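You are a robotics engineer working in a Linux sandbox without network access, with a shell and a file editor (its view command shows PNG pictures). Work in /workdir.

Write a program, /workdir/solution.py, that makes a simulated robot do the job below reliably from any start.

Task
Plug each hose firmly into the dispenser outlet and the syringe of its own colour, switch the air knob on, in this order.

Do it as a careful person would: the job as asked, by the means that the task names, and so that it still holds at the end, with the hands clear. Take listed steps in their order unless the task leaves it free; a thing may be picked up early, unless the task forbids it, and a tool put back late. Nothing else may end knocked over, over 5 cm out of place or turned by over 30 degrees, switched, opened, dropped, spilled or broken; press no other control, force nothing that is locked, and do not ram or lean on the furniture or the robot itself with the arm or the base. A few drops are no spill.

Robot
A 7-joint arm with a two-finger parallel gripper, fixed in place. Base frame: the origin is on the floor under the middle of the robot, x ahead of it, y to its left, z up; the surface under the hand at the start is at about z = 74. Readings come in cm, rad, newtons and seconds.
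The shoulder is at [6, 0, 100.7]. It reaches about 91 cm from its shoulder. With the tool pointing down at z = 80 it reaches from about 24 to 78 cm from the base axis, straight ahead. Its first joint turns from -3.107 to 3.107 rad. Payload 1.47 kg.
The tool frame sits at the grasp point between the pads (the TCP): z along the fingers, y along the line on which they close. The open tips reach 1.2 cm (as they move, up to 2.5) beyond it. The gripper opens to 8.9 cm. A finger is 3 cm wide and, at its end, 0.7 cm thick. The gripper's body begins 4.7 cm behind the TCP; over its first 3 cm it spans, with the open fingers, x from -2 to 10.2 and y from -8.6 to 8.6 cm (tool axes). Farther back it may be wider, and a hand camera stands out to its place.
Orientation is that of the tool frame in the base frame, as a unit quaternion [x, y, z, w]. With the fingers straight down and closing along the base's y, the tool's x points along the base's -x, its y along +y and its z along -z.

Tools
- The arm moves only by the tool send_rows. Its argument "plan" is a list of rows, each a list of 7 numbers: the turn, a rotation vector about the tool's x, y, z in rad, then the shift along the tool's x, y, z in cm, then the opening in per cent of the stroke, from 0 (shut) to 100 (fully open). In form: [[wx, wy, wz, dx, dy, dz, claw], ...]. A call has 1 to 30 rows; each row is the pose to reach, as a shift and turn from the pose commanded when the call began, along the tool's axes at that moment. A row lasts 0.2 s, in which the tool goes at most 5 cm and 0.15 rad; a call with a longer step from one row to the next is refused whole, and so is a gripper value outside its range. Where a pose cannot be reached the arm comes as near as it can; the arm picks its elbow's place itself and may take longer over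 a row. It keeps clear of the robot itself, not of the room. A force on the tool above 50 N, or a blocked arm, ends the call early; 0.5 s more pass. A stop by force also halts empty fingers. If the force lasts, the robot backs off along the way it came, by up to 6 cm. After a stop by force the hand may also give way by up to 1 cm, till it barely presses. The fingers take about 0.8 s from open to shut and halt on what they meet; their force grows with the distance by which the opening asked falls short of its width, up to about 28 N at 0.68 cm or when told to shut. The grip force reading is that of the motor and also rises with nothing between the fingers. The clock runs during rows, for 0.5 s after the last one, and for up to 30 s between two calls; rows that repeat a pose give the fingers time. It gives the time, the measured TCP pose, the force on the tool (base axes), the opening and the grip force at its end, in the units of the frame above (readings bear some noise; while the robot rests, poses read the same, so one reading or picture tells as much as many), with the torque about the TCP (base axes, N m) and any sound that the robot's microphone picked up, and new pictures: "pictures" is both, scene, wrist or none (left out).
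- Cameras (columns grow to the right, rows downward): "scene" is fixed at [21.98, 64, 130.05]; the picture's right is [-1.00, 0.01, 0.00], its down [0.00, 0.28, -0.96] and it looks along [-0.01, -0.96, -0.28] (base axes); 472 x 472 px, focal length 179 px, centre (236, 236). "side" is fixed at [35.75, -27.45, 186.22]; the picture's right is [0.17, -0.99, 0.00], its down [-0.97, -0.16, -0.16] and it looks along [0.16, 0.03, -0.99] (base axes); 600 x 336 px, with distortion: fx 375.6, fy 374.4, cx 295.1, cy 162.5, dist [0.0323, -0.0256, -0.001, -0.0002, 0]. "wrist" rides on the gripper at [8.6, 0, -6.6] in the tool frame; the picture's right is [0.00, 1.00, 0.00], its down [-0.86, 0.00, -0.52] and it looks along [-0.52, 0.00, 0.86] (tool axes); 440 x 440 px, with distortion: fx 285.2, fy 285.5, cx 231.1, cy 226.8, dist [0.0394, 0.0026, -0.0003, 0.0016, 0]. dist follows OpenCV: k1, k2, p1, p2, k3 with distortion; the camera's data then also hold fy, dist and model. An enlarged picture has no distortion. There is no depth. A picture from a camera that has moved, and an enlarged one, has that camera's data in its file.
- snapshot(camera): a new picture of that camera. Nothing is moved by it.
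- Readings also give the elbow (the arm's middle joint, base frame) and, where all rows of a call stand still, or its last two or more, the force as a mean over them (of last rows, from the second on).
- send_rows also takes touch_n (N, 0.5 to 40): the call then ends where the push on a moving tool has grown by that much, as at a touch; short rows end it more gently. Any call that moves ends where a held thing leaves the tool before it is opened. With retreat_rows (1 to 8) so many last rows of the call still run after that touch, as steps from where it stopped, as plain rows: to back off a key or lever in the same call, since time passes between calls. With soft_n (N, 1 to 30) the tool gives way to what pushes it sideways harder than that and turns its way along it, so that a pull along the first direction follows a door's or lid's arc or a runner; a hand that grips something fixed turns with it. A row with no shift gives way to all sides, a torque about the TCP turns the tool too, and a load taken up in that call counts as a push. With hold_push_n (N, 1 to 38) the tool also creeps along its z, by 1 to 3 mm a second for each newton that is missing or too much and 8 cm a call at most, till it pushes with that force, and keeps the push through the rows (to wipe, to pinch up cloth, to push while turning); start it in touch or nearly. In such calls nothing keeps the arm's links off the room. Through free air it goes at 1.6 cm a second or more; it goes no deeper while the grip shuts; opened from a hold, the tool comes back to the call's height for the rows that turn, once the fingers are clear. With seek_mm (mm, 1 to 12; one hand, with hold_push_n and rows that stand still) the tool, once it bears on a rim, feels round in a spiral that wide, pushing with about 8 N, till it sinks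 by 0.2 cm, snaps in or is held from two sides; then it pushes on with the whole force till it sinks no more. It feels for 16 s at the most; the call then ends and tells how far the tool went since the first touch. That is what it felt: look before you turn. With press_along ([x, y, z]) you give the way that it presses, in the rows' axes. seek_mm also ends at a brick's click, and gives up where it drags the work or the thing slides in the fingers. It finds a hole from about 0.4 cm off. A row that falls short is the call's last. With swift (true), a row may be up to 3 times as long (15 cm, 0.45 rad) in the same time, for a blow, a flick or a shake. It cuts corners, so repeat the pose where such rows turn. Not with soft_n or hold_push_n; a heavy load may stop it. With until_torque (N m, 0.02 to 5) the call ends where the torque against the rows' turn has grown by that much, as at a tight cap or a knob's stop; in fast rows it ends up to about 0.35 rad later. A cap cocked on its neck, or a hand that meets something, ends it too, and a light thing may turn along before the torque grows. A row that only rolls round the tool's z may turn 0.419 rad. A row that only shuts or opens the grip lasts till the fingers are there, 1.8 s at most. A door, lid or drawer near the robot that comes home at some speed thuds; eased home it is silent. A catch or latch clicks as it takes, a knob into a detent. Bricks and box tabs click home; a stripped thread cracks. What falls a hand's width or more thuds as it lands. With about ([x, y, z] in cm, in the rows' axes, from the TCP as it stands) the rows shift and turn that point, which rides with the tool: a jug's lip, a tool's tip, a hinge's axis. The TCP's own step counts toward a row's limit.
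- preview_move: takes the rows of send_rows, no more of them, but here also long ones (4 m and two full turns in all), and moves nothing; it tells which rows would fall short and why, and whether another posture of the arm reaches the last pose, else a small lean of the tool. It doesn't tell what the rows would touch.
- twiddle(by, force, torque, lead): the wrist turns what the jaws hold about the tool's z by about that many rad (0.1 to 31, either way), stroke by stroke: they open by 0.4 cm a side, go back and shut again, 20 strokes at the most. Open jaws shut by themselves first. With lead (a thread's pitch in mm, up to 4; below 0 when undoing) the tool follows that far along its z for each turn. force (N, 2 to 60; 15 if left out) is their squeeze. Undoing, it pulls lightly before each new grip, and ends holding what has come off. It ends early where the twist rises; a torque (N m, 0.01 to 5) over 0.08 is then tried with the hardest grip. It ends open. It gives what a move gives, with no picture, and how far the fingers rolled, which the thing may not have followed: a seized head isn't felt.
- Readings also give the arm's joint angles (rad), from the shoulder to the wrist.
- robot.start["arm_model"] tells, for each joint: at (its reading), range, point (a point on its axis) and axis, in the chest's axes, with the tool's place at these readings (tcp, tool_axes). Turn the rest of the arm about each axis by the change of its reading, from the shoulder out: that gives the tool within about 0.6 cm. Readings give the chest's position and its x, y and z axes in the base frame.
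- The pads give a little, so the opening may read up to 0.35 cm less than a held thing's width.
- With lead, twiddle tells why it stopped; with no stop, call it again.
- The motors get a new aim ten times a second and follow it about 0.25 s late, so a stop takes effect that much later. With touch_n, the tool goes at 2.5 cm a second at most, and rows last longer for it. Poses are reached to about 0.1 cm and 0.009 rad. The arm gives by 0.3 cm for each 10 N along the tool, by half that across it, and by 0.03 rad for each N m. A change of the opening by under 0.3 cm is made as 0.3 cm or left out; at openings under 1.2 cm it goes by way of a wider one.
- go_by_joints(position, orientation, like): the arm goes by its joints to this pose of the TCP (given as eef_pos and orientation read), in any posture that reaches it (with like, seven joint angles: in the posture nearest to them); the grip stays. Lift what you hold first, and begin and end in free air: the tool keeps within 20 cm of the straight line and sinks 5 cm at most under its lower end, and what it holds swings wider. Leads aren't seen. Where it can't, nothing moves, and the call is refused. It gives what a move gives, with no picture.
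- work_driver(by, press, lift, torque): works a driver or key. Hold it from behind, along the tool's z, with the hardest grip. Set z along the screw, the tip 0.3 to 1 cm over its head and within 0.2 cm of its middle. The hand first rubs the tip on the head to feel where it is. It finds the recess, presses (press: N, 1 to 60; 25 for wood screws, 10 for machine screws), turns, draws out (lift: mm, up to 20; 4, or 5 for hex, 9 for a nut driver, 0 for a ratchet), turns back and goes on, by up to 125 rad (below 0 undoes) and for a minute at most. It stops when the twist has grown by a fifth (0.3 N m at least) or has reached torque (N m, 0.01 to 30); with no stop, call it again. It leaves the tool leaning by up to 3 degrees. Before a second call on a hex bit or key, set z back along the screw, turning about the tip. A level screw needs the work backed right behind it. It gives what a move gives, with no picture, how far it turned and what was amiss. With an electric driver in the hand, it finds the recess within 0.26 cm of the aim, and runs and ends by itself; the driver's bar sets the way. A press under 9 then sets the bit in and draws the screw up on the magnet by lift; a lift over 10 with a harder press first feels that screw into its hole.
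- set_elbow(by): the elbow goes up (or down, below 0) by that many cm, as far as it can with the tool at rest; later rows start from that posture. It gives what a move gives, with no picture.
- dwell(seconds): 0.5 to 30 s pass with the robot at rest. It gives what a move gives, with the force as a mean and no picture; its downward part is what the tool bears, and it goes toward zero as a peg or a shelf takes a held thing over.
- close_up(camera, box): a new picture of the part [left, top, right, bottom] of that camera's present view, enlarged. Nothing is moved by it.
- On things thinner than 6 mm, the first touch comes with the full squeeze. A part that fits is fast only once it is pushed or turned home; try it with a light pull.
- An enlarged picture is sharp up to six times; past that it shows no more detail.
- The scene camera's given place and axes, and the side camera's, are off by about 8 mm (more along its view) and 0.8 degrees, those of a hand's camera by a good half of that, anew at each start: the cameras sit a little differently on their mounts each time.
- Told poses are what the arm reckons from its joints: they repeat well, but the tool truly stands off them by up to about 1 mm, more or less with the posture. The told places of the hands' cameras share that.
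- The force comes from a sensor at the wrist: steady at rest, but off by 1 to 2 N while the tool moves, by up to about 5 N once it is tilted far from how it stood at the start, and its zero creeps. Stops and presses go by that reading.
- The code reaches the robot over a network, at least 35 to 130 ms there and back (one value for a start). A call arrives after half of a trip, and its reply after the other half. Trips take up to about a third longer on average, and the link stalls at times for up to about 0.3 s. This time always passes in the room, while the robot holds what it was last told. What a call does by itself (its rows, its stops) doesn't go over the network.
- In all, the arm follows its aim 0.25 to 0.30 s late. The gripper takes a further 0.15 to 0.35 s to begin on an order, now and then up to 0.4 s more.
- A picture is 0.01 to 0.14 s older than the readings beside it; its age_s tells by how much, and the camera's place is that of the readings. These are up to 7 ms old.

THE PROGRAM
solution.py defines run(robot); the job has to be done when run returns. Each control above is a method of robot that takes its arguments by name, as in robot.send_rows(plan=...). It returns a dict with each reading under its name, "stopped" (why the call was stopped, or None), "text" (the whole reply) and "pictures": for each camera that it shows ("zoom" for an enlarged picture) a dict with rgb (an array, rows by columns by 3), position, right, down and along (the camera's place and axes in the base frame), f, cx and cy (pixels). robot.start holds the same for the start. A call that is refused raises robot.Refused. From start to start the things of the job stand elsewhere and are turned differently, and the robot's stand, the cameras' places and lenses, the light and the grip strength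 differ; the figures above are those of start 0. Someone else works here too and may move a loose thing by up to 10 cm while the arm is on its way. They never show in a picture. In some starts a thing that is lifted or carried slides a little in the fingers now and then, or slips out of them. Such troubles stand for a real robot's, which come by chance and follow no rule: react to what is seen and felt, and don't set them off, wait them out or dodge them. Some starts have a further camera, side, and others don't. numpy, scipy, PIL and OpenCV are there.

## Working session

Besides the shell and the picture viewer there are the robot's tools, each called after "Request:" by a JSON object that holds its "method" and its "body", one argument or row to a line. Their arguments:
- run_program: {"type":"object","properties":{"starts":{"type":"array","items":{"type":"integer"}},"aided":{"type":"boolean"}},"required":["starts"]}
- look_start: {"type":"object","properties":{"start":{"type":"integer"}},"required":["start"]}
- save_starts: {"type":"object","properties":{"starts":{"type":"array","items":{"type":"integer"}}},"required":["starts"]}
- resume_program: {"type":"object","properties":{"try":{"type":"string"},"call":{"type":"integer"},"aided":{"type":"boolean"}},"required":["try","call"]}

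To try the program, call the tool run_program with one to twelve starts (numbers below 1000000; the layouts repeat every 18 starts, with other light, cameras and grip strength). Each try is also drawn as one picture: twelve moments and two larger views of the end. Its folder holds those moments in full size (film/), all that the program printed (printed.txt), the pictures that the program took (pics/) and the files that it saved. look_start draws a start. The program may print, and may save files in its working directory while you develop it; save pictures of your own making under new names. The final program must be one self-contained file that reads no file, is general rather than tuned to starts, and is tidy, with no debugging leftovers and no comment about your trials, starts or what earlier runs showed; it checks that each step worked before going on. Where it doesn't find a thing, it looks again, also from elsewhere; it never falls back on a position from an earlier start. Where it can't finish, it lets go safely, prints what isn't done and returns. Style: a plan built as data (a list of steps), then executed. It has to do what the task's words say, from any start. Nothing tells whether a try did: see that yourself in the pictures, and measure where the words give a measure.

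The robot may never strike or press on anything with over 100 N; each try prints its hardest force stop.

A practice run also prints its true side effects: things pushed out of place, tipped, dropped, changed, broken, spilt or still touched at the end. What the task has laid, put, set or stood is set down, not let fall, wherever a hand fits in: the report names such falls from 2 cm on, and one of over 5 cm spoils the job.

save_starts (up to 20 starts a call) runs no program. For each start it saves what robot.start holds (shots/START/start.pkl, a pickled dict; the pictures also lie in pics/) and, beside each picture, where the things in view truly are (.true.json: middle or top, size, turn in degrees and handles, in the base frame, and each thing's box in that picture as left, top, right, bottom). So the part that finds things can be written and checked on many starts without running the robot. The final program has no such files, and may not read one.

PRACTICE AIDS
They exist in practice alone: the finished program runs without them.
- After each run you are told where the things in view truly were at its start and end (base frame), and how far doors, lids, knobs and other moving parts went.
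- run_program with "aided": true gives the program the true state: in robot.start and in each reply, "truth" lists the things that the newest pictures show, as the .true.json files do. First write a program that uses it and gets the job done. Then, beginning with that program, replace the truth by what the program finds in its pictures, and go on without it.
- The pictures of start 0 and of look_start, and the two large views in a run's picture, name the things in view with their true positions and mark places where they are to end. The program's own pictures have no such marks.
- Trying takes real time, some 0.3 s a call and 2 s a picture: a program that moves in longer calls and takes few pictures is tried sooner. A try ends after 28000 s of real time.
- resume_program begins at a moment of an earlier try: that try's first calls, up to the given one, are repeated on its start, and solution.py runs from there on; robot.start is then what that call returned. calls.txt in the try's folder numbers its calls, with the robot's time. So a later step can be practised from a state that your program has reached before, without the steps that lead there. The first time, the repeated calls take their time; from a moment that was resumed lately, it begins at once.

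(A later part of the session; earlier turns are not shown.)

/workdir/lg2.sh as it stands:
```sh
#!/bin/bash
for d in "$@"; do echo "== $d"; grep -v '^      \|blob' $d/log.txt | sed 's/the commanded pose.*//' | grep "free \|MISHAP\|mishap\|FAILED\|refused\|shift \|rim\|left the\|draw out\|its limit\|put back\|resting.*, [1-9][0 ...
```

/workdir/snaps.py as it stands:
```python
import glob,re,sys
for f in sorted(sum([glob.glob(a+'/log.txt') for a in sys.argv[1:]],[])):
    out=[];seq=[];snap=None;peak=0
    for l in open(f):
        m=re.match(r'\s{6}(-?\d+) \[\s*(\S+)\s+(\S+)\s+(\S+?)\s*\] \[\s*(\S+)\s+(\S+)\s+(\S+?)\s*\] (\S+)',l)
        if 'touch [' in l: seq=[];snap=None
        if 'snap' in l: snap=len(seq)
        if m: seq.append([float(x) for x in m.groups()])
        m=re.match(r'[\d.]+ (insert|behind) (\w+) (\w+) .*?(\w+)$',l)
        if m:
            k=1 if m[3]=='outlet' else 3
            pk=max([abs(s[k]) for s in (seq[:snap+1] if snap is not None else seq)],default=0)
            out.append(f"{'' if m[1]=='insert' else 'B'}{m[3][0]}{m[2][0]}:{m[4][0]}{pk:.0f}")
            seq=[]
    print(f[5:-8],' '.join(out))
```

View /workdir/runs/053_start24/film.png

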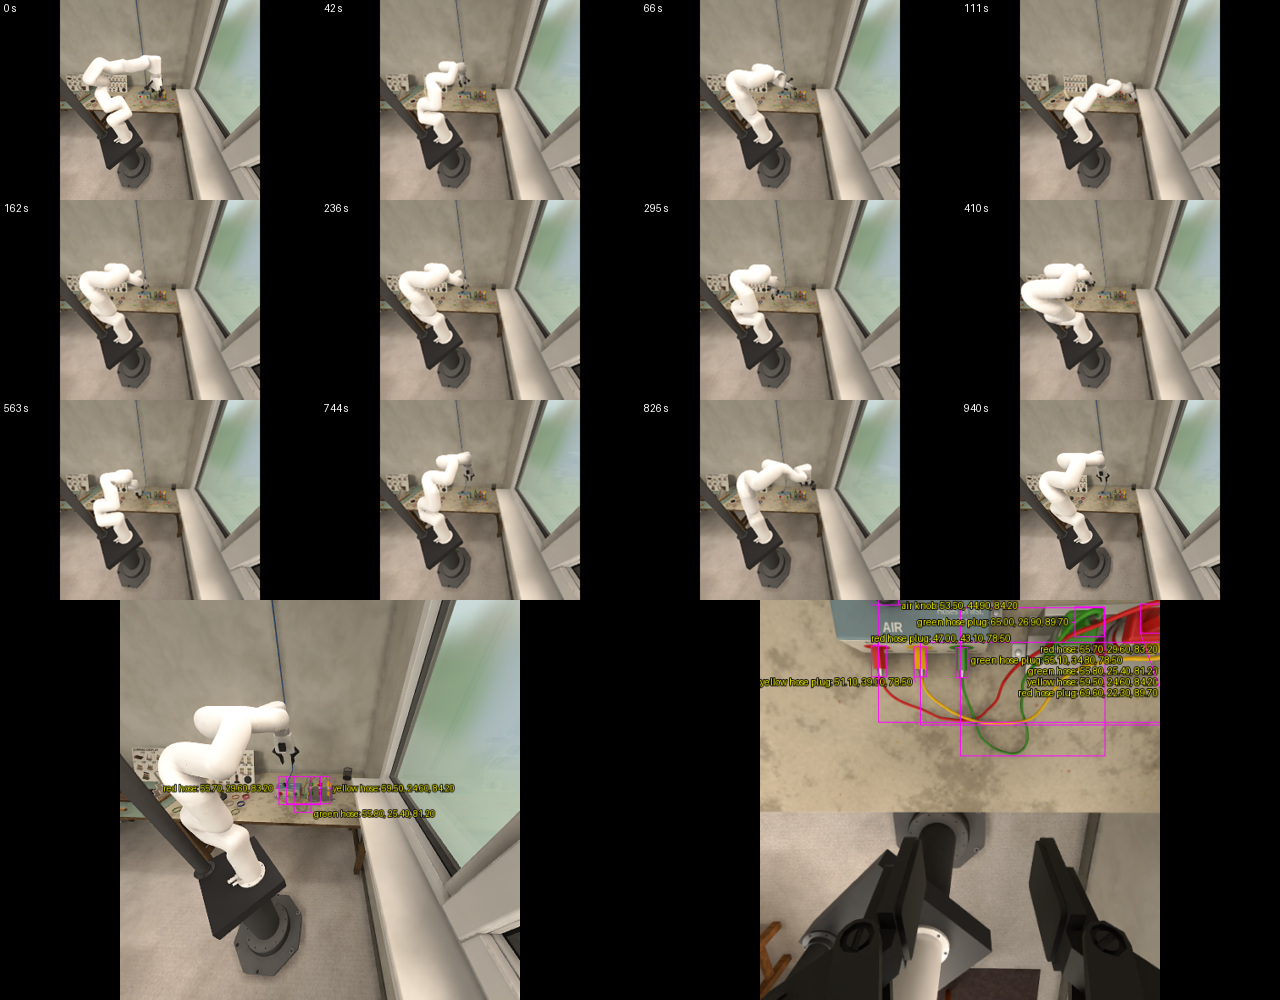

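Request:
{"method": "run_program", "body": {
  "starts": [127,139,120,145,157,138,78,75,81,88,90,94]
}}

```text
start 127: the program ran to its end; ended at 840 s after 461 calls; force stops 0; side effects: none; picture: runs/054_start127/film.png
truly, at the start (base frame, cm): yellow hose middle [32.6, 34.3, 74.3]; yellow hose plug middle [15.9, 51.9, 74.7], turned 44.0 degrees; yellow hose plug middle [49.3, 16.8, 74.7], turned -136.0 degrees; green hose middle [34.9, 26.3, 74.3]; green hose plug middle [18.2, 43.9, 74.7], turned 43.0 degrees; green hose plug middle [51.5, 8.8, 74.7], turned -137.0 degrees; red hose middle [47.2, 34.7, 74.6]; red hose plug middle [30.3, 52.3, 74.7], turned 50.0 degrees; red hose plug middle [67.2, 20.9, 74.7], turned -130.0 degrees; air knob middle [39.4, 52.0, 84.2], turned to 0.0 degrees (shut 0.0, open 90.0)
truly, at the end (base frame, cm): yellow hose middle [45.3, 32.0, 83.2]; yellow hose plug middle [36.9, 46.1, 78.5], turned 107.0 degrees; yellow hose plug middle [60.1, 24.8, 89.7], turned 116.0 degrees; green hose middle [41.7, 33.2, 81.3]; green hose plug middle [41.0, 42.0, 78.5], turned -43.0 degrees; green hose plug middle [50.9, 33.9, 89.7], turned 86.0 degrees; red hose middle [42.0, 35.7, 83.2]; red hose plug middle [32.8, 50.2, 78.5], turned -44.0 degrees; red hose plug middle [55.5, 29.4, 89.7], turned 86.0 degrees; air knob middle [39.4, 52.0, 84.2], turned to 90.0 degrees (shut 0.0, open 90.0)
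truly, parts that move: air knob turns from 0 (shut) to 90 (open) degrees: 0 at the start, 0 to 90 on the way, 90 at the end

start 139: the program ran to its end; ended at 672 s after 408 calls; force stops 0; side effects: none; picture: runs/054_start139/film.png
truly, at the start (base frame, cm): yellow hose middle [49.8, 14.4, 74.4]; yellow hose plug middle [29.0, 26.5, 74.7], turned 59.0 degrees; yellow hose plug middle [70.5, 2.0, 74.7], turned -125.0 degrees; green hose middle [38.1, 29.6, 74.5]; green hose plug middle [24.8, 49.5, 74.7], turned 35.0 degrees; green hose plug middle [52.0, 9.8, 74.7], turned -149.0 degrees; red hose middle [46.3, 20.5, 74.3]; red hose plug middle [31.8, 39.9, 74.7], turned 37.0 degrees; red hose plug middle [60.6, 1.0, 74.7], turned -144.0 degrees; air knob middle [46.5, 44.9, 84.2], turned to 0.0 degrees (shut 0.0, open 90.0)
truly, at the end (base frame, cm): yellow hose middle [52.0, 24.5, 83.5]; yellow hose plug middle [44.0, 39.0, 78.5], turned -43.0 degrees; yellow hose plug middle [67.1, 17.6, 89.8], turned 102.0 degrees; green hose middle [49.9, 27.1, 81.6]; green hose plug middle [48.1, 34.9, 78.5], turned -44.0 degrees; green hose plug middle [58.0, 26.8, 89.7], turned 57.0 degrees; red hose middle [49.2, 29.1, 83.5]; red hose plug middle [39.9, 43.1, 78.5], turned -44.0 degrees; red hose plug middle [62.6, 22.3, 89.7], turned 83.0 degrees; air knob middle [46.5, 44.9, 84.2], turned to 90.0 degrees (shut 0.0, open 90.0)
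truly, parts that move: air knob turns from 0 (shut) to 90 (open) degrees: 0 at the start, 0 to 90 on the way, 90 at the end

start 120: the program ran to its end; ended at 653 s after 405 calls; force stops 0; side effects: none; picture: runs/054_start120/film.png
truly, at the start (base frame, cm): yellow hose middle [32.2, 25.5, 74.3]; yellow hose plug middle [14.8, 42.4, 74.7], turned 46.0 degrees; yellow hose plug middle [49.6, 8.7, 74.7], turned -134.0 degrees; green hose middle [33.6, 36.5, 74.3]; green hose plug middle [15.1, 52.1, 74.7], turned 50.0 degrees; green hose plug middle [52.0, 20.6, 74.7], turned -133.0 degrees; red hose middle [43.2, 35.3, 74.3]; red hose plug middle [28.8, 54.8, 74.7], turned 37.0 degrees; red hose plug middle [58.3, 16.1, 74.7], turned -144.0 degrees; air knob middle [39.4, 52.0, 84.2], turned to 0.0 degrees (shut 0.0, open 90.0)
truly, at the end (base frame, cm): yellow hose middle [45.6, 31.6, 84.0]; yellow hose plug middle [36.9, 46.1, 78.5], turned -44.0 degrees; yellow hose plug middle [60.1, 24.8, 89.7], turned 85.0 degrees; green hose middle [41.7, 32.5, 81.5]; green hose plug middle [41.0, 42.0, 78.5], turned -44.0 degrees; green hose plug middle [50.9, 33.9, 89.7], turned 86.0 degrees; red hose middle [41.7, 36.8, 83.3]; red hose plug middle [32.8, 50.2, 78.5], turned -45.0 degrees; red hose plug middle [55.5, 29.3, 89.7], turned 85.0 degrees; air knob middle [39.4, 52.0, 84.2], turned to 90.0 degrees (shut 0.0, open 90.0)
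truly, parts that move: air knob turns from 0 (shut) to 90 (open) degrees: 0 at the start, 0 to 90 on the way, 90 at the end

start 145: the program ran to its end; ended at 827 s after 486 calls; force stops 2, the hardest at 50 N; side effects: none; picture: runs/054_start145/film.png
truly, at the start (base frame, cm): yellow hose middle [32.6, 34.3, 74.3]; yellow hose plug middle [15.9, 51.9, 74.7], turned 44.0 degrees; yellow hose plug middle [49.3, 16.8, 74.7], turned -136.0 degrees; green hose middle [34.9, 26.3, 74.3]; green hose plug middle [18.2, 43.9, 74.7], turned 43.0 degrees; green hose plug middle [51.5, 8.8, 74.7], turned -137.0 degrees; red hose middle [47.2, 34.7, 74.6]; red hose plug middle [30.3, 52.3, 74.7], turned 50.0 degrees; red hose plug middle [67.2, 20.9, 74.7], turned -130.0 degrees; air knob middle [39.4, 52.0, 84.2], turned to 0.0 degrees (shut 0.0, open 90.0)
truly, at the end (base frame, cm): yellow hose middle [45.3, 32.2, 83.7]; yellow hose plug middle [36.9, 46.1, 78.5], turned -45.0 degrees; yellow hose plug middle [60.1, 24.7, 89.7], turned 85.0 degrees; green hose middle [42.1, 32.8, 81.2]; green hose plug middle [41.0, 42.0, 78.4], turned -42.0 degrees; green hose plug middle [50.9, 33.9, 89.7], turned 85.0 degrees; red hose middle [41.6, 36.1, 82.0]; red hose plug middle [32.8, 50.2, 78.5], turned -44.0 degrees; red hose plug middle [55.5, 29.3, 89.7], turned 56.0 degrees; air knob middle [39.4, 52.0, 84.2], turned to 90.0 degrees (shut 0.0, open 90.0)
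truly, parts that move: air knob turns from 0 (shut) to 90 (open) degrees: 0 at the start, 0 to 90 on the way, 90 at the end

start 157: the program ran to its end; ended at 611 s after 392 calls; force stops 0; side effects: none; picture: runs/054_start157/film.png
truly, at the start (base frame, cm): yellow hose middle [49.8, 14.4, 74.4]; yellow hose plug middle [29.0, 26.5, 74.7], turned 59.0 degrees; yellow hose plug middle [70.5, 2.0, 74.7], turned -125.0 degrees; green hose middle [38.1, 29.6, 74.5]; green hose plug middle [24.8, 49.5, 74.7], turned 35.0 degrees; green hose plug middle [52.0, 9.8, 74.7], turned -149.0 degrees; red hose middle [46.3, 20.5, 74.3]; red hose plug middle [31.8, 39.9, 74.7], turned 37.0 degrees; red hose plug middle [60.6, 1.0, 74.7], turned -144.0 degrees; air knob middle [46.5, 44.9, 84.2], turned to 0.0 degrees (shut 0.0, open 90.0)
truly, at the end (base frame, cm): yellow hose middle [53.0, 24.6, 83.6]; yellow hose plug middle [44.0, 39.0, 78.5], turned -44.0 degrees; yellow hose plug middle [67.1, 17.7, 89.7], turned 88.0 degrees; green hose middle [48.8, 26.9, 81.8]; green hose plug middle [48.1, 34.9, 78.5], turned -44.0 degrees; green hose plug middle [58.0, 26.9, 89.7], turned 86.0 degrees; red hose middle [49.4, 29.1, 83.2]; red hose plug middle [39.9, 43.1, 78.5], turned -44.0 degrees; red hose plug middle [62.6, 22.3, 89.7], turned 88.0 degrees; air knob middle [46.5, 44.9, 84.2], turned to 90.0 degrees (shut 0.0, open 90.0)
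truly, parts that move: air knob turns from 0 (shut) to 90 (open) degrees: 0 at the start, 0 to 90 on the way, 90 at the end

start 138: the program ran to its end; ended at 696 s after 429 calls; force stops 0; side effects: none; picture: runs/054_start138/film.png
truly, at the start (base frame, cm): yellow hose middle [32.2, 25.5, 74.3]; yellow hose plug middle [14.8, 42.4, 74.7], turned 46.0 degrees; yellow hose plug middle [49.6, 8.7, 74.7], turned -134.0 degrees; green hose middle [33.6, 36.5, 74.3]; green hose plug middle [15.1, 52.1, 74.7], turned 50.0 degrees; green hose plug middle [52.0, 20.6, 74.7], turned -133.0 degrees; red hose middle [43.2, 35.3, 74.3]; red hose plug middle [28.8, 54.8, 74.7], turned 37.0 degrees; red hose plug middle [58.3, 16.1, 74.7], turned -144.0 degrees; air knob middle [39.4, 52.0, 84.2], turned to 0.0 degrees (shut 0.0, open 90.0)
truly, at the end (base frame, cm): yellow hose middle [45.5, 32.4, 83.7]; yellow hose plug middle [36.9, 46.1, 78.5], turned -33.0 degrees; yellow hose plug middle [60.1, 24.7, 89.7], turned 87.0 degrees; green hose middle [41.7, 33.9, 81.3]; green hose plug middle [41.0, 42.0, 78.5], turned -37.0 degrees; green hose plug middle [50.9, 34.0, 89.7], turned 86.0 degrees; red hose middle [42.5, 36.5, 83.4]; red hose plug middle [32.8, 50.2, 78.5], turned -43.0 degrees; red hose plug middle [55.5, 29.4, 89.7], turned 86.0 degrees; air knob middle [39.4, 52.0, 84.2], turned to 90.0 degrees (shut 0.0, open 90.0)
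truly, parts that move: air knob turns from 0 (shut) to 90 (open) degrees: 0 at the start, 0 to 90 on the way, 90 at the end

start 78: the program ran to its end; ended at 700 s after 433 calls; force stops 0; side effects: none; picture: runs/054_start78/film.png
truly, at the start (base frame, cm): yellow hose middle [57.6, 11.4, 74.4]; yellow hose plug middle [38.5, 26.0, 74.8], turned 49.0 degrees; yellow hose plug middle [76.8, -3.1, 74.7], turned -128.0 degrees; green hose middle [50.5, 19.5, 74.4]; green hose plug middle [32.9, 35.7, 74.7], turned 47.0 degrees; green hose plug middle [68.5, 4.0, 74.7], turned -125.0 degrees; red hose middle [62.7, 21.6, 74.3]; red hose plug middle [43.9, 36.7, 74.7], turned 54.0 degrees; red hose plug middle [83.2, 8.3, 74.7], turned -126.0 degrees; air knob middle [53.5, 44.9, 84.2], turned to 0.0 degrees (shut 0.0, open 90.0)
truly, at the end (base frame, cm): yellow hose middle [60.8, 24.8, 83.4]; yellow hose plug middle [51.1, 39.0, 78.5], turned -43.0 degrees; yellow hose plug middle [74.2, 17.7, 89.7], turned 86.0 degrees; green hose middle [56.6, 25.4, 82.6]; green hose plug middle [55.2, 34.9, 78.5], turned -44.0 degrees; green hose plug middle [65.0, 26.9, 89.7], turned 86.0 degrees; red hose middle [56.6, 29.1, 82.9]; red hose plug middle [47.0, 43.1, 78.5], turned -43.0 degrees; red hose plug middle [69.6, 22.3, 89.7], turned 86.0 degrees; air knob middle [53.5, 44.9, 84.2], turned to 90.0 degrees (shut 0.0, open 90.0)
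truly, parts that move: air knob turns from 0 (shut) to 90 (open) degrees: 0 at the start, 0 to 90 on the way, 90 at the end

start 75: the program ran to its end; ended at 608 s after 373 calls; force stops 0; side effects: none; picture: runs/054_start75/film.png
truly, at the start (base frame, cm): yellow hose middle [44.1, -32.9, 74.3]; yellow hose plug middle [41.5, -8.9, 74.7], turned 6.0 degrees; yellow hose plug middle [46.8, -57.0, 74.7], turned -174.0 degrees; green hose middle [50.7, -18.9, 74.3]; green hose plug middle [54.5, 5.0, 74.7], turned -10.0 degrees; green hose plug middle [46.4, -42.7, 74.7], turned 165.0 degrees; red hose middle [56.5, -29.7, 74.3]; red hose plug middle [57.7, -5.6, 74.7], turned -3.0 degrees; red hose plug middle [55.3, -54.0, 74.7], turned 177.0 degrees; air knob middle [69.6, -11.1, 84.2], turned to 0.0 degrees (shut 0.0, open 90.0)
truly, at the end (base frame, cm): yellow hose middle [60.1, -30.0, 83.6]; yellow hose plug middle [63.7, -13.5, 78.5], turned -89.0 degrees; yellow hose plug middle [65.0, -44.9, 89.7], turned 42.0 degrees; green hose middle [58.0, -26.6, 81.2]; green hose plug middle [63.7, -19.3, 78.5], turned -89.0 degrees; green hose plug middle [65.0, -32.0, 89.7], turned 42.0 degrees; red hose middle [60.6, -24.4, 83.1]; red hose plug middle [63.7, -7.7, 78.5], turned -89.0 degrees; red hose plug middle [65.0, -38.5, 89.7], turned 41.0 degrees; air knob middle [69.6, -11.1, 84.2], turned to 90.0 degrees (shut 0.0, open 90.0)
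truly, parts that move: air knob turns from 0 (shut) to 90 (open) degrees: 0 at the start, 0 to 90 on the way, 90 at the end

start 81: the program ran to its end; ended at 702 s after 435 calls; force stops 0; side effects: none; picture: runs/054_start81/film.png
truly, at the start (base frame, cm): yellow hose middle [38.5, 25.7, 74.4]; yellow hose plug middle [22.2, 43.6, 74.7], turned 40.0 degrees; yellow hose plug middle [55.3, 8.4, 74.7], turned -135.0 degrees; green hose middle [47.8, 20.2, 74.4]; green hose plug middle [31.7, 38.0, 74.7], turned 43.0 degrees; green hose plug middle [63.9, 2.2, 74.7], turned -141.0 degrees; red hose middle [54.9, 29.0, 74.3]; red hose plug middle [42.2, 49.6, 74.7], turned 32.0 degrees; red hose plug middle [67.6, 8.4, 74.7], turned -148.0 degrees; air knob middle [53.5, 44.9, 84.2], turned to 0.0 degrees (shut 0.0, open 90.0)
truly, at the end (base frame, cm): yellow hose middle [59.9, 25.3, 83.7]; yellow hose plug middle [51.1, 39.0, 78.5], turned -44.0 degrees; yellow hose plug middle [74.2, 17.7, 89.7], turned 85.0 degrees; green hose middle [57.2, 25.4, 82.4]; green hose plug middle [55.2, 34.9, 78.5], turned -44.0 degrees; green hose plug middle [65.0, 26.9, 89.7], turned 85.0 degrees; red hose middle [55.8, 29.8, 83.2]; red hose plug middle [47.0, 43.1, 78.5], turned -43.0 degrees; red hose plug middle [69.6, 22.3, 89.7], turned 85.0 degrees; air knob middle [53.5, 44.9, 84.2], turned to 90.0 degrees (shut 0.0, open 90.0)
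truly, parts that move: air knob turns from 0 (shut) to 90 (open) degrees: 0 at the start, 0 to 90 on the way, 90 at the end

start 88: the program ran to its end; ended at 559 s after 341 calls; force stops 1, the hardest at 50 N; side effects: none; picture: runs/054_start88/film.png
truly, at the start (base frame, cm): yellow hose middle [48.0, 7.9, 74.3]; yellow hose plug middle [32.0, 26.0, 74.7], turned 42.0 degrees; yellow hose plug middle [64.1, -10.2, 74.7], turned -138.0 degrees; green hose middle [56.3, 8.7, 74.3]; green hose plug middle [41.1, 27.5, 74.7], turned 42.0 degrees; green hose plug middle [73.3, -8.8, 74.7], turned -138.0 degrees; red hose middle [45.2, 22.3, 74.3]; red hose plug middle [27.3, 38.5, 74.7], turned 48.0 degrees; red hose plug middle [63.1, 6.0, 74.7], turned -132.0 degrees; air knob middle [53.5, 37.8, 84.2], turned to 0.0 degrees (shut 0.0, open 90.0)
truly, at the end (base frame, cm): yellow hose middle [59.4, 17.8, 83.7]; yellow hose plug middle [51.1, 32.0, 78.5], turned -44.0 degrees; yellow hose plug middle [74.2, 10.6, 89.7], turned 86.0 degrees; green hose middle [56.3, 18.6, 81.3]; green hose plug middle [55.1, 27.8, 78.5], turned -47.0 degrees; green hose plug middle [65.0, 19.8, 89.7], turned 86.0 degrees; red hose middle [55.1, 22.1, 83.2]; red hose plug middle [47.0, 36.1, 78.5], turned -44.0 degrees; red hose plug middle [69.6, 15.2, 89.7], turned 85.0 degrees; air knob middle [53.5, 37.8, 84.2], turned to 90.0 degrees (shut 0.0, open 90.0)
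truly, parts that move: air knob turns from 0 (shut) to 90 (open) degrees: 0 at the start, 0 to 90 on the way, 90 at the end

start 90: the program ran to its end; ended at 568 s after 355 calls; force stops 0; side effects: none; picture: runs/054_start90/film.png
truly, at the start (base frame, cm): yellow hose middle [44.5, -17.7, 74.3]; yellow hose plug middle [45.4, 6.5, 74.7], turned -2.0 degrees; yellow hose plug middle [43.7, -41.9, 74.7], turned 178.0 degrees; green hose middle [57.1, -34.7, 74.3]; green hose plug middle [53.9, -10.6, 74.7], turned 8.0 degrees; green hose plug middle [60.4, -58.6, 74.7], turned -172.0 degrees; red hose middle [51.7, -13.8, 74.3]; red hose plug middle [50.0, 10.3, 74.7], turned 4.0 degrees; red hose plug middle [53.3, -38.0, 74.7], turned -176.0 degrees; air knob middle [69.6, -11.1, 84.2], turned to 0.0 degrees (shut 0.0, open 90.0)
truly, at the end (base frame, cm): yellow hose middle [59.7, -29.4, 83.7]; yellow hose plug middle [63.7, -13.5, 78.5], turned -89.0 degrees; yellow hose plug middle [64.9, -45.0, 89.8], turned 41.0 degrees; green hose middle [59.6, -27.3, 81.1]; green hose plug middle [63.7, -19.3, 78.5], turned -89.0 degrees; green hose plug middle [65.0, -32.0, 89.7], turned 39.0 degrees; red hose middle [59.8, -23.4, 83.0]; red hose plug middle [63.7, -7.7, 78.5], turned -89.0 degrees; red hose plug middle [64.9, -38.5, 89.7], turned 42.0 degrees; air knob middle [69.6, -11.1, 84.2], turned to 90.0 degrees (shut 0.0, open 90.0)
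truly, parts that move: air knob turns from 0 (shut) to 90 (open) degrees: 0 at the start, 0 to 90 on the way, 90 at the end

start 94: the program ran to its end; ended at 790 s after 469 calls; force stops 0; side effects: none; picture: runs/054_start94/film.png
truly, at the start (base frame, cm): yellow hose middle [41.4, 20.2, 74.3]; yellow hose plug middle [21.9, 34.6, 74.7], turned 54.0 degrees; yellow hose plug middle [60.9, 5.9, 74.7], turned -126.0 degrees; green hose middle [58.1, 14.2, 74.4]; green hose plug middle [38.4, 28.1, 74.7], turned 49.0 degrees; green hose plug middle [78.2, 0.9, 74.7], turned -126.0 degrees; red hose middle [54.5, 16.4, 74.4]; red hose plug middle [39.1, 34.4, 74.7], turned 43.0 degrees; red hose plug middle [70.8, -1.2, 74.7], turned -138.0 degrees; air knob middle [50.0, 41.4, 84.2], turned to 0.0 degrees (shut 0.0, open 90.0)
truly, at the end (base frame, cm): yellow hose middle [55.8, 21.3, 83.5]; yellow hose plug middle [47.5, 35.5, 78.5], turned -44.0 degrees; yellow hose plug middle [70.6, 14.1, 89.7], turned 94.0 degrees; green hose middle [54.9, 22.4, 82.0]; green hose plug middle [51.6, 31.4, 78.5], turned -43.0 degrees; green hose plug middle [61.5, 23.4, 89.7], turned 100.0 degrees; red hose middle [52.4, 26.5, 83.8]; red hose plug middle [43.4, 39.6, 78.5], turned -46.0 degrees; red hose plug middle [66.1, 18.7, 89.7], turned 92.0 degrees; air knob middle [50.0, 41.4, 84.2], turned to 90.0 degrees (shut 0.0, open 90.0)
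truly, parts that move: air knob turns from 0 (shut) to 90 (open) degrees: 0 at the start, 0 to 90 on the way, 90 at the end
```

```bash
cd /workdir && python snaps.py 'runs/054_*'; cat runs/054_*/printed.txt; ./lg2.sh runs/054_start145 runs/054_start88 runs/054_start127 | cut -c1-160; grep -h 'MISHAP\|mishap\|FAILED' runs/054_*/log.txt | cut -c1-120
```

```text
054_start120 og:h30 oy:h27 or:s27 Bor:h36 sg:h24 sr:h24 sy:s25 Bsy:h26
054_start127 og:h29 oy:s15 Boy:h20 or:h20 sg:h20 sr:s26 Bsr:h26 sy:h27
054_start138 og:r14 og:s15 Bog:h20 oy:s30 Boy:h35 or:h15 sg:h21 sr:s25 Bsr:h27 sy:h21
054_start139 og:h26 oy:h19 or:s14 Bor:h25 sg:h20 sr:s26 Bsr:h22 sy:h27
054_start145 og:h18 oy:s27 Boy:h25 or:h26 sg:h21 sr:h29 sy:h26
054_start157 og:h19 oy:h26 or:h25 sg:h24 sr:s26 Bsr:h26 sy:s25 Bsy:h26
054_start75 og:h24 oy:h20 or:h22 sg:h22 sr:s25 Bsr:h23 sy:s30 Bsy:h27
054_start78 og:h19 oy:h23 or:h27 sg:s26 Bsg:h27 sr:s25 Bsr:h22 sy:s25 Bsy:h22
054_start81 og:h27 oy:r0 oy:h23 or:s29 Bor:h34 sg:s27 Bsg:h26 sr:h24 sy:h22
054_start88 og:s28 Bog:h35 oy:h17 or:h26 sg:h17 sr:h25 sy:h21
054_start90 og:h20 oy:h20 or:h23 sg:h21 sr:h26 sy:h27
054_start94 og:s26 Bog:h19 oy:h21 or:r27 or:s30 Bor:h25 sg:s28 Bsg:h20 sr:h17 sy:h26
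== runs/054_start145
79.2 free green syringe [-22.06 -39.2   74.77] -93 True False
79.2 free red syringe [ -2.48 -41.66  74.77] -85 False False
   shift [ -2.37 -42.91  74.77] -85 0 1.732 0.1 [-9.31  1.5   0.  ] 7
116.4 free red syringe [-11.96 -41.02  74.76] -90 True False
116.4 free yellow syringe [-18.01 -31.89  74.74] -91 True False
119.4 free green outlet [-20.75   9.32  74.79] 89 True [(True, True)]
   shift [-20.67   9.29  74.75] 89 -15 1.732 0.1 [-0.13  3.01  0.  ] 7
148.1 free green outlet [-20.74  12.34  74.77] 84 True [(True, True)]
200.9 free yellow outlet [-16.74  16.59  74.72] 88 True [(True, True)]
288.5 free red outlet [-6.28  6.66 74.79] 96 True [(True, False)]
   shift [-10.81 -12.69  74.22] -105 0 0.45 0.1 [-9.87 -3.89  0.  ] 7
321.8 free red outlet [-9.53  0.57 74.74] 65 True [(True, False)]
   shift [-17.28 -11.56  74.22] -143 12 0.45 0.1 [-3.4  -3.37  0.  ] 7
354.0 free red outlet [-12.55  -3.08  74.74] 61 True [(False, False)]
   shift [-17.83 -12.5   74.22] 31 0 0.45 0.1 [-2.85 -3.48  0.  ] 7
384.1 free red outlet [-12.85  -7.37  74.75] 35 True [(True, True)]
388.9 MISHAP the plug does not lie free
398.2 free red outlet [-12.81  -7.38  74.75] 35 True [(True, True)]
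   shift [-13.37  -7.82  74.75] 37 40 1.732 0.1 [-4.03  7.33  0.  ] 7
   mishap Mishap('the hand came down on something')
421.3 free red outlet [-12.59  -7.15  74.75] 36 True [(True, False)]
   shift [-13.15  -7.59  74.75] 38 52 1.732 0.1 [-3.89  7.11  0.  ] 7
454.6 free red outlet [-17.54   0.67  74.76] 84 True [(False, True)]
   shift [-17.52   0.76  74.75] 82 12 1.732 0.1 [-0.14  3.    0.  ] 7
484.1 free red outlet [-17.8    3.68  74.75] 86 True [(True, True)]
539.8 free green syringe [-21.04 -38.89  74.77] -64 True [(True, True), (True, True), (True, True)]
605.8 free red syringe [-11.12 -38.5   74.74] -82 True [(True, False), (True, False), (True, False)]
   shift [-11.01 -39.14  74.75] -97 0 1.732 0.1 [-3.67  1.5   0.  ] 7
649.2 free red syringe [-14.48 -37.03  74.75] -94 True [(True, True), (True, True), (True, True)]
   ! 693.6 stopped in row 3: the force on the tool passed its limit at 50 N (the readings are from after the stop); 
720.4 free yellow syringe [-18.67 -29.81  74.72] -74 True [(True, True), (True, True), (True, True)]
   ! 763.1 stopped in row 3: the force on the tool passed its limit at 50 N (the readings are from after the stop); 
== runs/054_start88
86.8 free green syringe [-19.02 -46.93  74.81] -93 True False
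86.8 free red syringe [-15.78 -29.29  74.76] -87 True False
86.8 free yellow syringe [-26.49 -41.54  74.73] -91 True False
89.8 free green outlet [-16.18   1.43  74.77] 86 True [(True, True)]
184.7 free yellow outlet [-23.66   6.84  74.73] 88 True [(True, True)]
237.5 free red outlet [-18.12  19.09  74.76] 92 True [(True, True)]
296.7 free green syringe [-19.02 -46.92  74.82] -92 True [(True, True), (True, False), (True, False)]
369.4 free red syringe [-15.69 -29.38  74.75] -73 True [(True, False), (True, True), (True, True)]
   ! 415.1 stopped in row 3: the force on the tool passed its limit at 50 N (the readings are from after the stop); 
443.8 free yellow syringe [-26.41 -40.37  74.74] -92 True [(True, True), (True, True), (True, True)]
== runs/054_start127
77.2 free green syringe [-22.13 -39.14  74.79] -91 True False
77.2 free red syringe [ -2.54 -41.64  74.77] -85 False False
   shift [ -2.44 -42.89  74.77] -85 0 1.732 0.1 [-9.28  1.5   0.  ] 7
114.5 free red syringe [-12.01 -40.86  74.78] -90 True False
114.5 free yellow syringe [-18.05 -31.88  74.73] -91 True False
117.4 free green outlet [-20.71   9.28  74.78] 89 True [(True, True)]
174.0 free yellow outlet [-16.69  16.53  74.73] 88 True [(True, True)]
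251.2 free red outlet [-6.3   6.64 74.8 ] 95 True [(True, False)]
   shift [-10.92 -12.82  74.22] -106 0 0.45 0.1 [-9.8  -3.89  0.  ] 7
284.4 free red outlet [-9.49  0.72 74.76] 65 True [(True, False)]
   shift [-17.1  -11.7   74.22] -140 12 0.45 0.1 [-3.62 -3.41  0.  ] 7
316.5 free red outlet [-12.54  -3.06  74.74] 62 True [(False, False)]
   shift [-17.51 -12.81  74.22] 37 0 0.45 0.1 [-3.2  -3.56  0.  ] 7
348.9 free red outlet [-13.64  -7.81  74.76] 49 True [(True, True)]
354.3 MISHAP the plug does not lie free
365.9 free red outlet [-13.75  -7.8   74.77] 49 True [(False, True)]
   shift [-13.69  -7.76  74.75] 49 40 1.732 0.1 [-3.8  2.9  0. ] 7
   mishap Mishap('the hand came down on something')
389.5 free red outlet [-14.05  -7.    74.75] 53 True [(True, False)]
   shift [-14.03  -7.    74.75] 53 52 1.732 0.1 [-0.24 -7.69  0.  ] 7
423.4 free red outlet [-13.77 -14.16  74.73] 52 True [(False, True)]
   shift [-13.32 -13.58  74.75] 53 12 1.732 0.1 [-4.8   4.68  0.  ] 7
455.8 free red outlet [-17.88  -9.87  74.74] 77 True [(True, True)]
508.6 free green syringe [-23.35 -43.78  74.76] -57 True [(True, True), (True, True), (True, False)]
638.5 free red syringe [-15.61 -37.7   74.75] -79 True [(True, True), (True, True), (True, True)]
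729.5 free yellow syringe [-17.55 -30.93  74.72] -62 True [(True, True), (True, True), (True, True)]
354.3 MISHAP the plug does not lie free
   mishap Mishap('the hand came down on something')
388.9 MISHAP the plug does not lie free
   mishap Mishap('the hand came down on something')
187.2 MISHAP the plug has slipped out
291.2 MISHAP the plug has slipped out
```

```bash
cd /workdir && for d in runs/054_start145 runs/054_start88; do grep -v blob $d/log.txt | grep -B11 -A8 'passed its limit' | cut -c1-130; echo =====; done; grep -l 'passed its limit' runs/04[2-8]_*/log.txt; for d in runs/054_start81 runs/054_start94; do grep -v blob $d/log.txt | grep -B16 -A4 'slipped out' | cut -c1-130; echo ====; done
```

```text
   inspect [0.08 0.03 0.  ] [0.   0.03 0.02] 0.99 1.57 tip [ 0.08  0.03 -0.  ]
   carry [array([-14.34, -35.28,  79.5 ]), array([-17.5 , -31.52,  84.21]), array([-12.67, -27.75,  94.93]), array([ -6.67, -27.75
   inspect [-0.02 -0.02  0.  ] [-0.    0.02 -0.02] 0.991 1.5 tip [-0.02 -0.02 -0.  ]
      touch [ 1.29 -2.14  2.09] [ 0.08 -0.06 -0.16]
      5 [-0.57 -0.15  4.87] [ 0.09 -0.07 -0.21] 1.47
      10 [ 1.83 -0.48  8.41] [ 0.08 -0.06 -0.31] 1.47
      14 [-0.07  0.54 12.13] [ 0.08 -0.07 -0.46] 1.47
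      18 [-0.1  -0.69 17.16] [ 0.08 -0.07 -0.5 ] 1.47
      22 [ 1.87 -0.19 21.2 ] [ 0.07 -0.07 -0.56] 1.47
      25 [ 0.18  0.29 24.39] [ 0.08 -0.07 -0.6 ] 1.47
      28 [-1.02 -0.08 27.71] [ 0.09 -0.1  -0.65] 1.47
   ! 693.6 stopped in row 3: the force on the tool passed its limit at 50 N (the readings are from after the stop); the commanded 
      31 [-4.2  -1.26 29.22] [ 0.06 -0.04 -1.09] 1.47
      33 [4.52 0.93 4.41] [ 0.08 -0.05 -1.08] 1.47
      4 [ 1.21 -0.18  4.61] [ 0.07 -0.04 -1.08] 1.47
      0 [-1.55  0.96  0.52] [ 0.08 -0.05 -1.08] 1.47
      -4 [-0.63 -0.29 -9.61] [ 0.08 -0.04 -1.07] 1.47
      0 [-3.23  0.1  -1.53] [ 0.08 -0.05 -1.07] 1.47
699.9 insert red syringe (0, 0) home
   via hub
--
   width 1.68
   inspect [ 0.04 -0.    0.  ] [ 0.   -0.    0.01] 0.992 1.68 tip [ 0.04 -0.    0.  ]
   carry [array([-19.  , -28.37,  79.5 ]), array([ -9.88, -34.29,  94.72]), array([ -6.88, -34.29,  94.72])]
   inspect [-0.    0.04 -0.  ] [ 0.   -0.01 -0.  ] 0.993 1.68 tip [-0.    0.04  0.  ]
      touch [-0.71  0.5   3.48] [ 0.02 -0.04 -0.15]
      5 [ 1.12 -0.1   3.97] [ 0.01 -0.04 -0.19] 1.68
      10 [0.21 0.2  8.84] [-0.   -0.03 -0.31] 1.68
      14 [ 0.32 -0.26 12.05] [ 0.   -0.06 -0.45] 1.68
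      18 [ 0.86 -0.68 16.87] [ 0.01 -0.05 -0.49] 1.68
      22 [ 0.93 -0.58 21.35] [-0.01 -0.04 -0.56] 1.68
      25 [ 0.05 -0.04 24.14] [ 0.   -0.04 -0.61] 1.68
   ! 763.1 stopped in row 3: the force on the tool passed its limit at 50 N (the readings are from after the stop); the commanded 
      28 [-0.69  0.48 25.76] [-0.08 -0.07 -1.05] 1.68
      32 [-0.31  0.21  8.66] [-0.07 -0.06 -1.04] 1.68
      4 [ 2.34 -1.02  3.15] [-0.07 -0.06 -1.04] 1.68
      0 [-2.06  1.38  0.73] [-0.06 -0.05 -1.03] 1.68
      -4 [-1.68 -0.36 -7.55] [-0.07 -0.06 -1.02] 1.68
      0 [-0.06  0.41  0.63] [-0.05 -0.05 -1.02] 1.68
769.4 insert yellow syringe (0, 0) home
   gap red syringe [ 0.04 -0.01  0.02] 0.99
=====
   width 1.68
   inspect [-0.03  0.07  0.  ] [ 0.   -0.    0.03] 0.994 1.68 tip [-0.03  0.07  0.  ]
   carry [array([-16.04, -28.02,  79.5 ]), array([-12.89, -27.79,  94.66]), array([ -6.89, -27.79,  94.66])]
   inspect [-0.    0.09  0.  ] [ 0.   -0.01  0.03] 0.991 1.68 tip [-0.    0.09  0.  ]
      touch [-1.03  0.88  3.73] [ 0.04  0.06 -0.16]
      5 [ 0.69 -0.17  4.22] [ 0.03  0.07 -0.18] 1.68
      10 [ 0.04 -0.13  9.04] [ 0.03  0.05 -0.31] 1.68
      14 [ 1.72 -0.9  11.71] [ 0.04  0.05 -0.41] 1.68
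      18 [ 0.93 -0.5  16.69] [ 0.04  0.06 -0.46] 1.68
      22 [-1.14  0.83 21.1 ] [ 0.05  0.06 -0.53] 1.68
      25 [ 0.1  -0.92 24.71] [ 0.05  0.05 -0.6 ] 1.68
   ! 415.1 stopped in row 3: the force on the tool passed its limit at 50 N (the readings are from after the stop); the commanded 
      28 [ 0.42 -0.85 24.82] [-0.04  0.03 -0.95] 1.68
      32 [0.4  1.14 8.23] [-0.03  0.03 -0.94] 1.68
      4 [-0.6   1.41  5.34] [-0.03  0.03 -0.94] 1.68
      0 [-1.98  0.   -0.02] [-0.02  0.03 -0.92] 1.68
      -4 [-1.92 -0.33 -6.88] [-0.04  0.04 -0.93] 1.68
      0 [ 1.36 -1.34  0.31] [-0.02  0.01 -0.92] 1.68
421.7 insert red syringe (0, 0) home
   via hub
=====
runs/042_start66/log.txt
runs/042_start73/log.txt
runs/043_start91/log.txt
runs/045_start97/log.txt
runs/048_start24/log.txt
      4 [-8.36  1.41  3.38] [ 1.15 -0.08  0.14] 1.68
      0 [-1.41 -1.2   0.2 ] [ 1.15 -0.08  0.13] 1.68
      -4 [ 3.8  -0.36  0.72] [ 1.14 -0.08  0.13] 1.68
      0 [1.12 1.   0.2 ] [ 1.14 -0.07  0.13] 1.68
132.2 insert green outlet (0, 0) home
140.4 free yellow outlet [-23.08  21.28  74.77] 89 True [(True, True)]
   resting 0.978 [(np.float64(0.978), 0)]
   relook [-0.06 -0.02  0.01] 0.9994766760988946 [] [22.18 43.58 74.76] 40.13861568739418
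   resting 0.983 [(np.float64(0.983), 0)]
   down [ 0.01 -0.    0.06] [-0.6 -0.1 -0.5]
   width 1.68
   inspect [-0.05 -0.05 -0.  ] [ 0.   -0.02  0.03] 0.993 1.68 tip [-0.05 -0.04  0.  ]
   carry [array([-23.17,  20.12,  79.5 ]), array([-16.43,  -2.38,  83.66]), array([-10.43,  -2.38,  80.66])]
   inspect [-0.01 -0.04 -0.  ] [ 0.   -0.03  0.05] 0.985 1.73 tip [-0.01 -0.04  0.  ]
   ! 180.3 stopped in row 3: the held thing left the tool; the commanded pose is now the measured one []
185.2 insert yellow outlet (0, 0) rim
187.2 MISHAP the plug has slipped out
   gap yellow outlet [-1.18 -0.06 -0.33] 0.91
   gap yellow outlet [-1.44 -0.42 -0.38] 0.9
   gap yellow outlet [-1.38  0.32 -0.38] 0.89
225.6 free yellow outlet [-6.69 -2.47 74.77] -31 True [(False, False)]
====
   carry [array([-13.39,   3.18,  79.5 ]), array([-16.51,   3.37,  83.57]), array([-10.51,   3.37,  80.57])]
   inspect [-0.01  0.02 -0.  ] [ 0.01 -0.    0.03] 0.998 1.71 tip [-0.01  0.02  0.  ]
      touch [-3.32  0.37  1.57] [ 0.08 -0.02 -0.1 ]
      5 [-3.22 -0.17 -1.31] [ 0.09 -0.03 -0.1 ] 1.57
      10 [-8.15 -0.26 -0.42] [ 0.19 -0.02 -0.1 ] 1.57
      14 [-12.75   0.4   -0.9 ] [ 0.26 -0.03 -0.1 ] 1.57
      18 [-15.45  -0.7   -1.99] [ 0.26 -0.03 -0.1 ] 1.57
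      22 [-22.29   0.59  -0.02] [ 0.29 -0.03 -0.09] 1.57
      25 [-24.04   0.38   0.52] [ 0.34 -0.02 -0.07] 1.57
      28 [-26.83  -0.33  -0.43] [ 0.39 -0.03 -0.02] 1.57
      31 [-27.04   0.52  -1.06] [ 0.54 -0.01  0.11] 1.51
      33 [-22.19   2.7    2.43] [1.41 0.33 0.87] 0.0
      4 [-5.81  0.64  1.12] [1.41 0.33 0.85] 0.0
   ! 289.4 stopped in row 3: the held thing left the tool; the commanded pose is now the measured one []
      0 [-0.64 -0.09  0.56] [1.3  0.36 0.75] 0.0
289.4 insert red outlet (0, 0) rim
291.2 MISHAP the plug has slipped out
   gap red outlet [ 1.98 -0.    0.02] 0.0
   gap red outlet [1.87 0.04 0.03] 0.0
   gap red outlet [ 1.87 -0.04  0.03] 0.0
328.2 free red outlet [-10.08   4.39  74.77] 39 True [(True, False)]
====
```

```bash
cd /workdir && for f in runs/0{36,42,43,45,48,54}_*/log.txt; do grep -v blob $f | grep -B2 -A2 'held thing left' | cut -c1-100 | sed "s|^|${f:5:12} |"; done | head -120
```

```text
048_start120    carry 0 [array([-13.27,  12.69,  79.5 ]), array([-16.54,   3.37,  83.54]), array([-10.54,   3.37,
048_start120    inspect [-0.01  0.   -0.  ] [ 0.   -0.03  0.03] 0.98 1.72 tip [-0.01  0.    0.  ]
048_start120    ! 478.9 stopped in row 3: the held thing left the tool; the commanded pose is now the measured on
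048_start120 484.9 insert red outlet (0, 0) rim
048_start120 486.7 MISHAP the plug has slipped out
054_start81/    carry [array([-23.17,  20.12,  79.5 ]), array([-16.43,  -2.38,  83.66]), array([-10.43,  -2.38,  
054_start81/    inspect [-0.01 -0.04 -0.  ] [ 0.   -0.03  0.05] 0.985 1.73 tip [-0.01 -0.04  0.  ]
054_start81/    ! 180.3 stopped in row 3: the held thing left the tool; the commanded pose is now the measured on
054_start81/ 185.2 insert yellow outlet (0, 0) rim
054_start81/ 187.2 MISHAP the plug has slipped out
054_start94/       33 [-22.19   2.7    2.43] [1.41 0.33 0.87] 0.0
054_start94/       4 [-5.81  0.64  1.12] [1.41 0.33 0.85] 0.0
054_start94/    ! 289.4 stopped in row 3: the held thing left the tool; the commanded pose is now the measured on
054_start94/       0 [-0.64 -0.09  0.56] [1.3  0.36 0.75] 0.0
054_start94/ 289.4 insert red outlet (0, 0) rim
```

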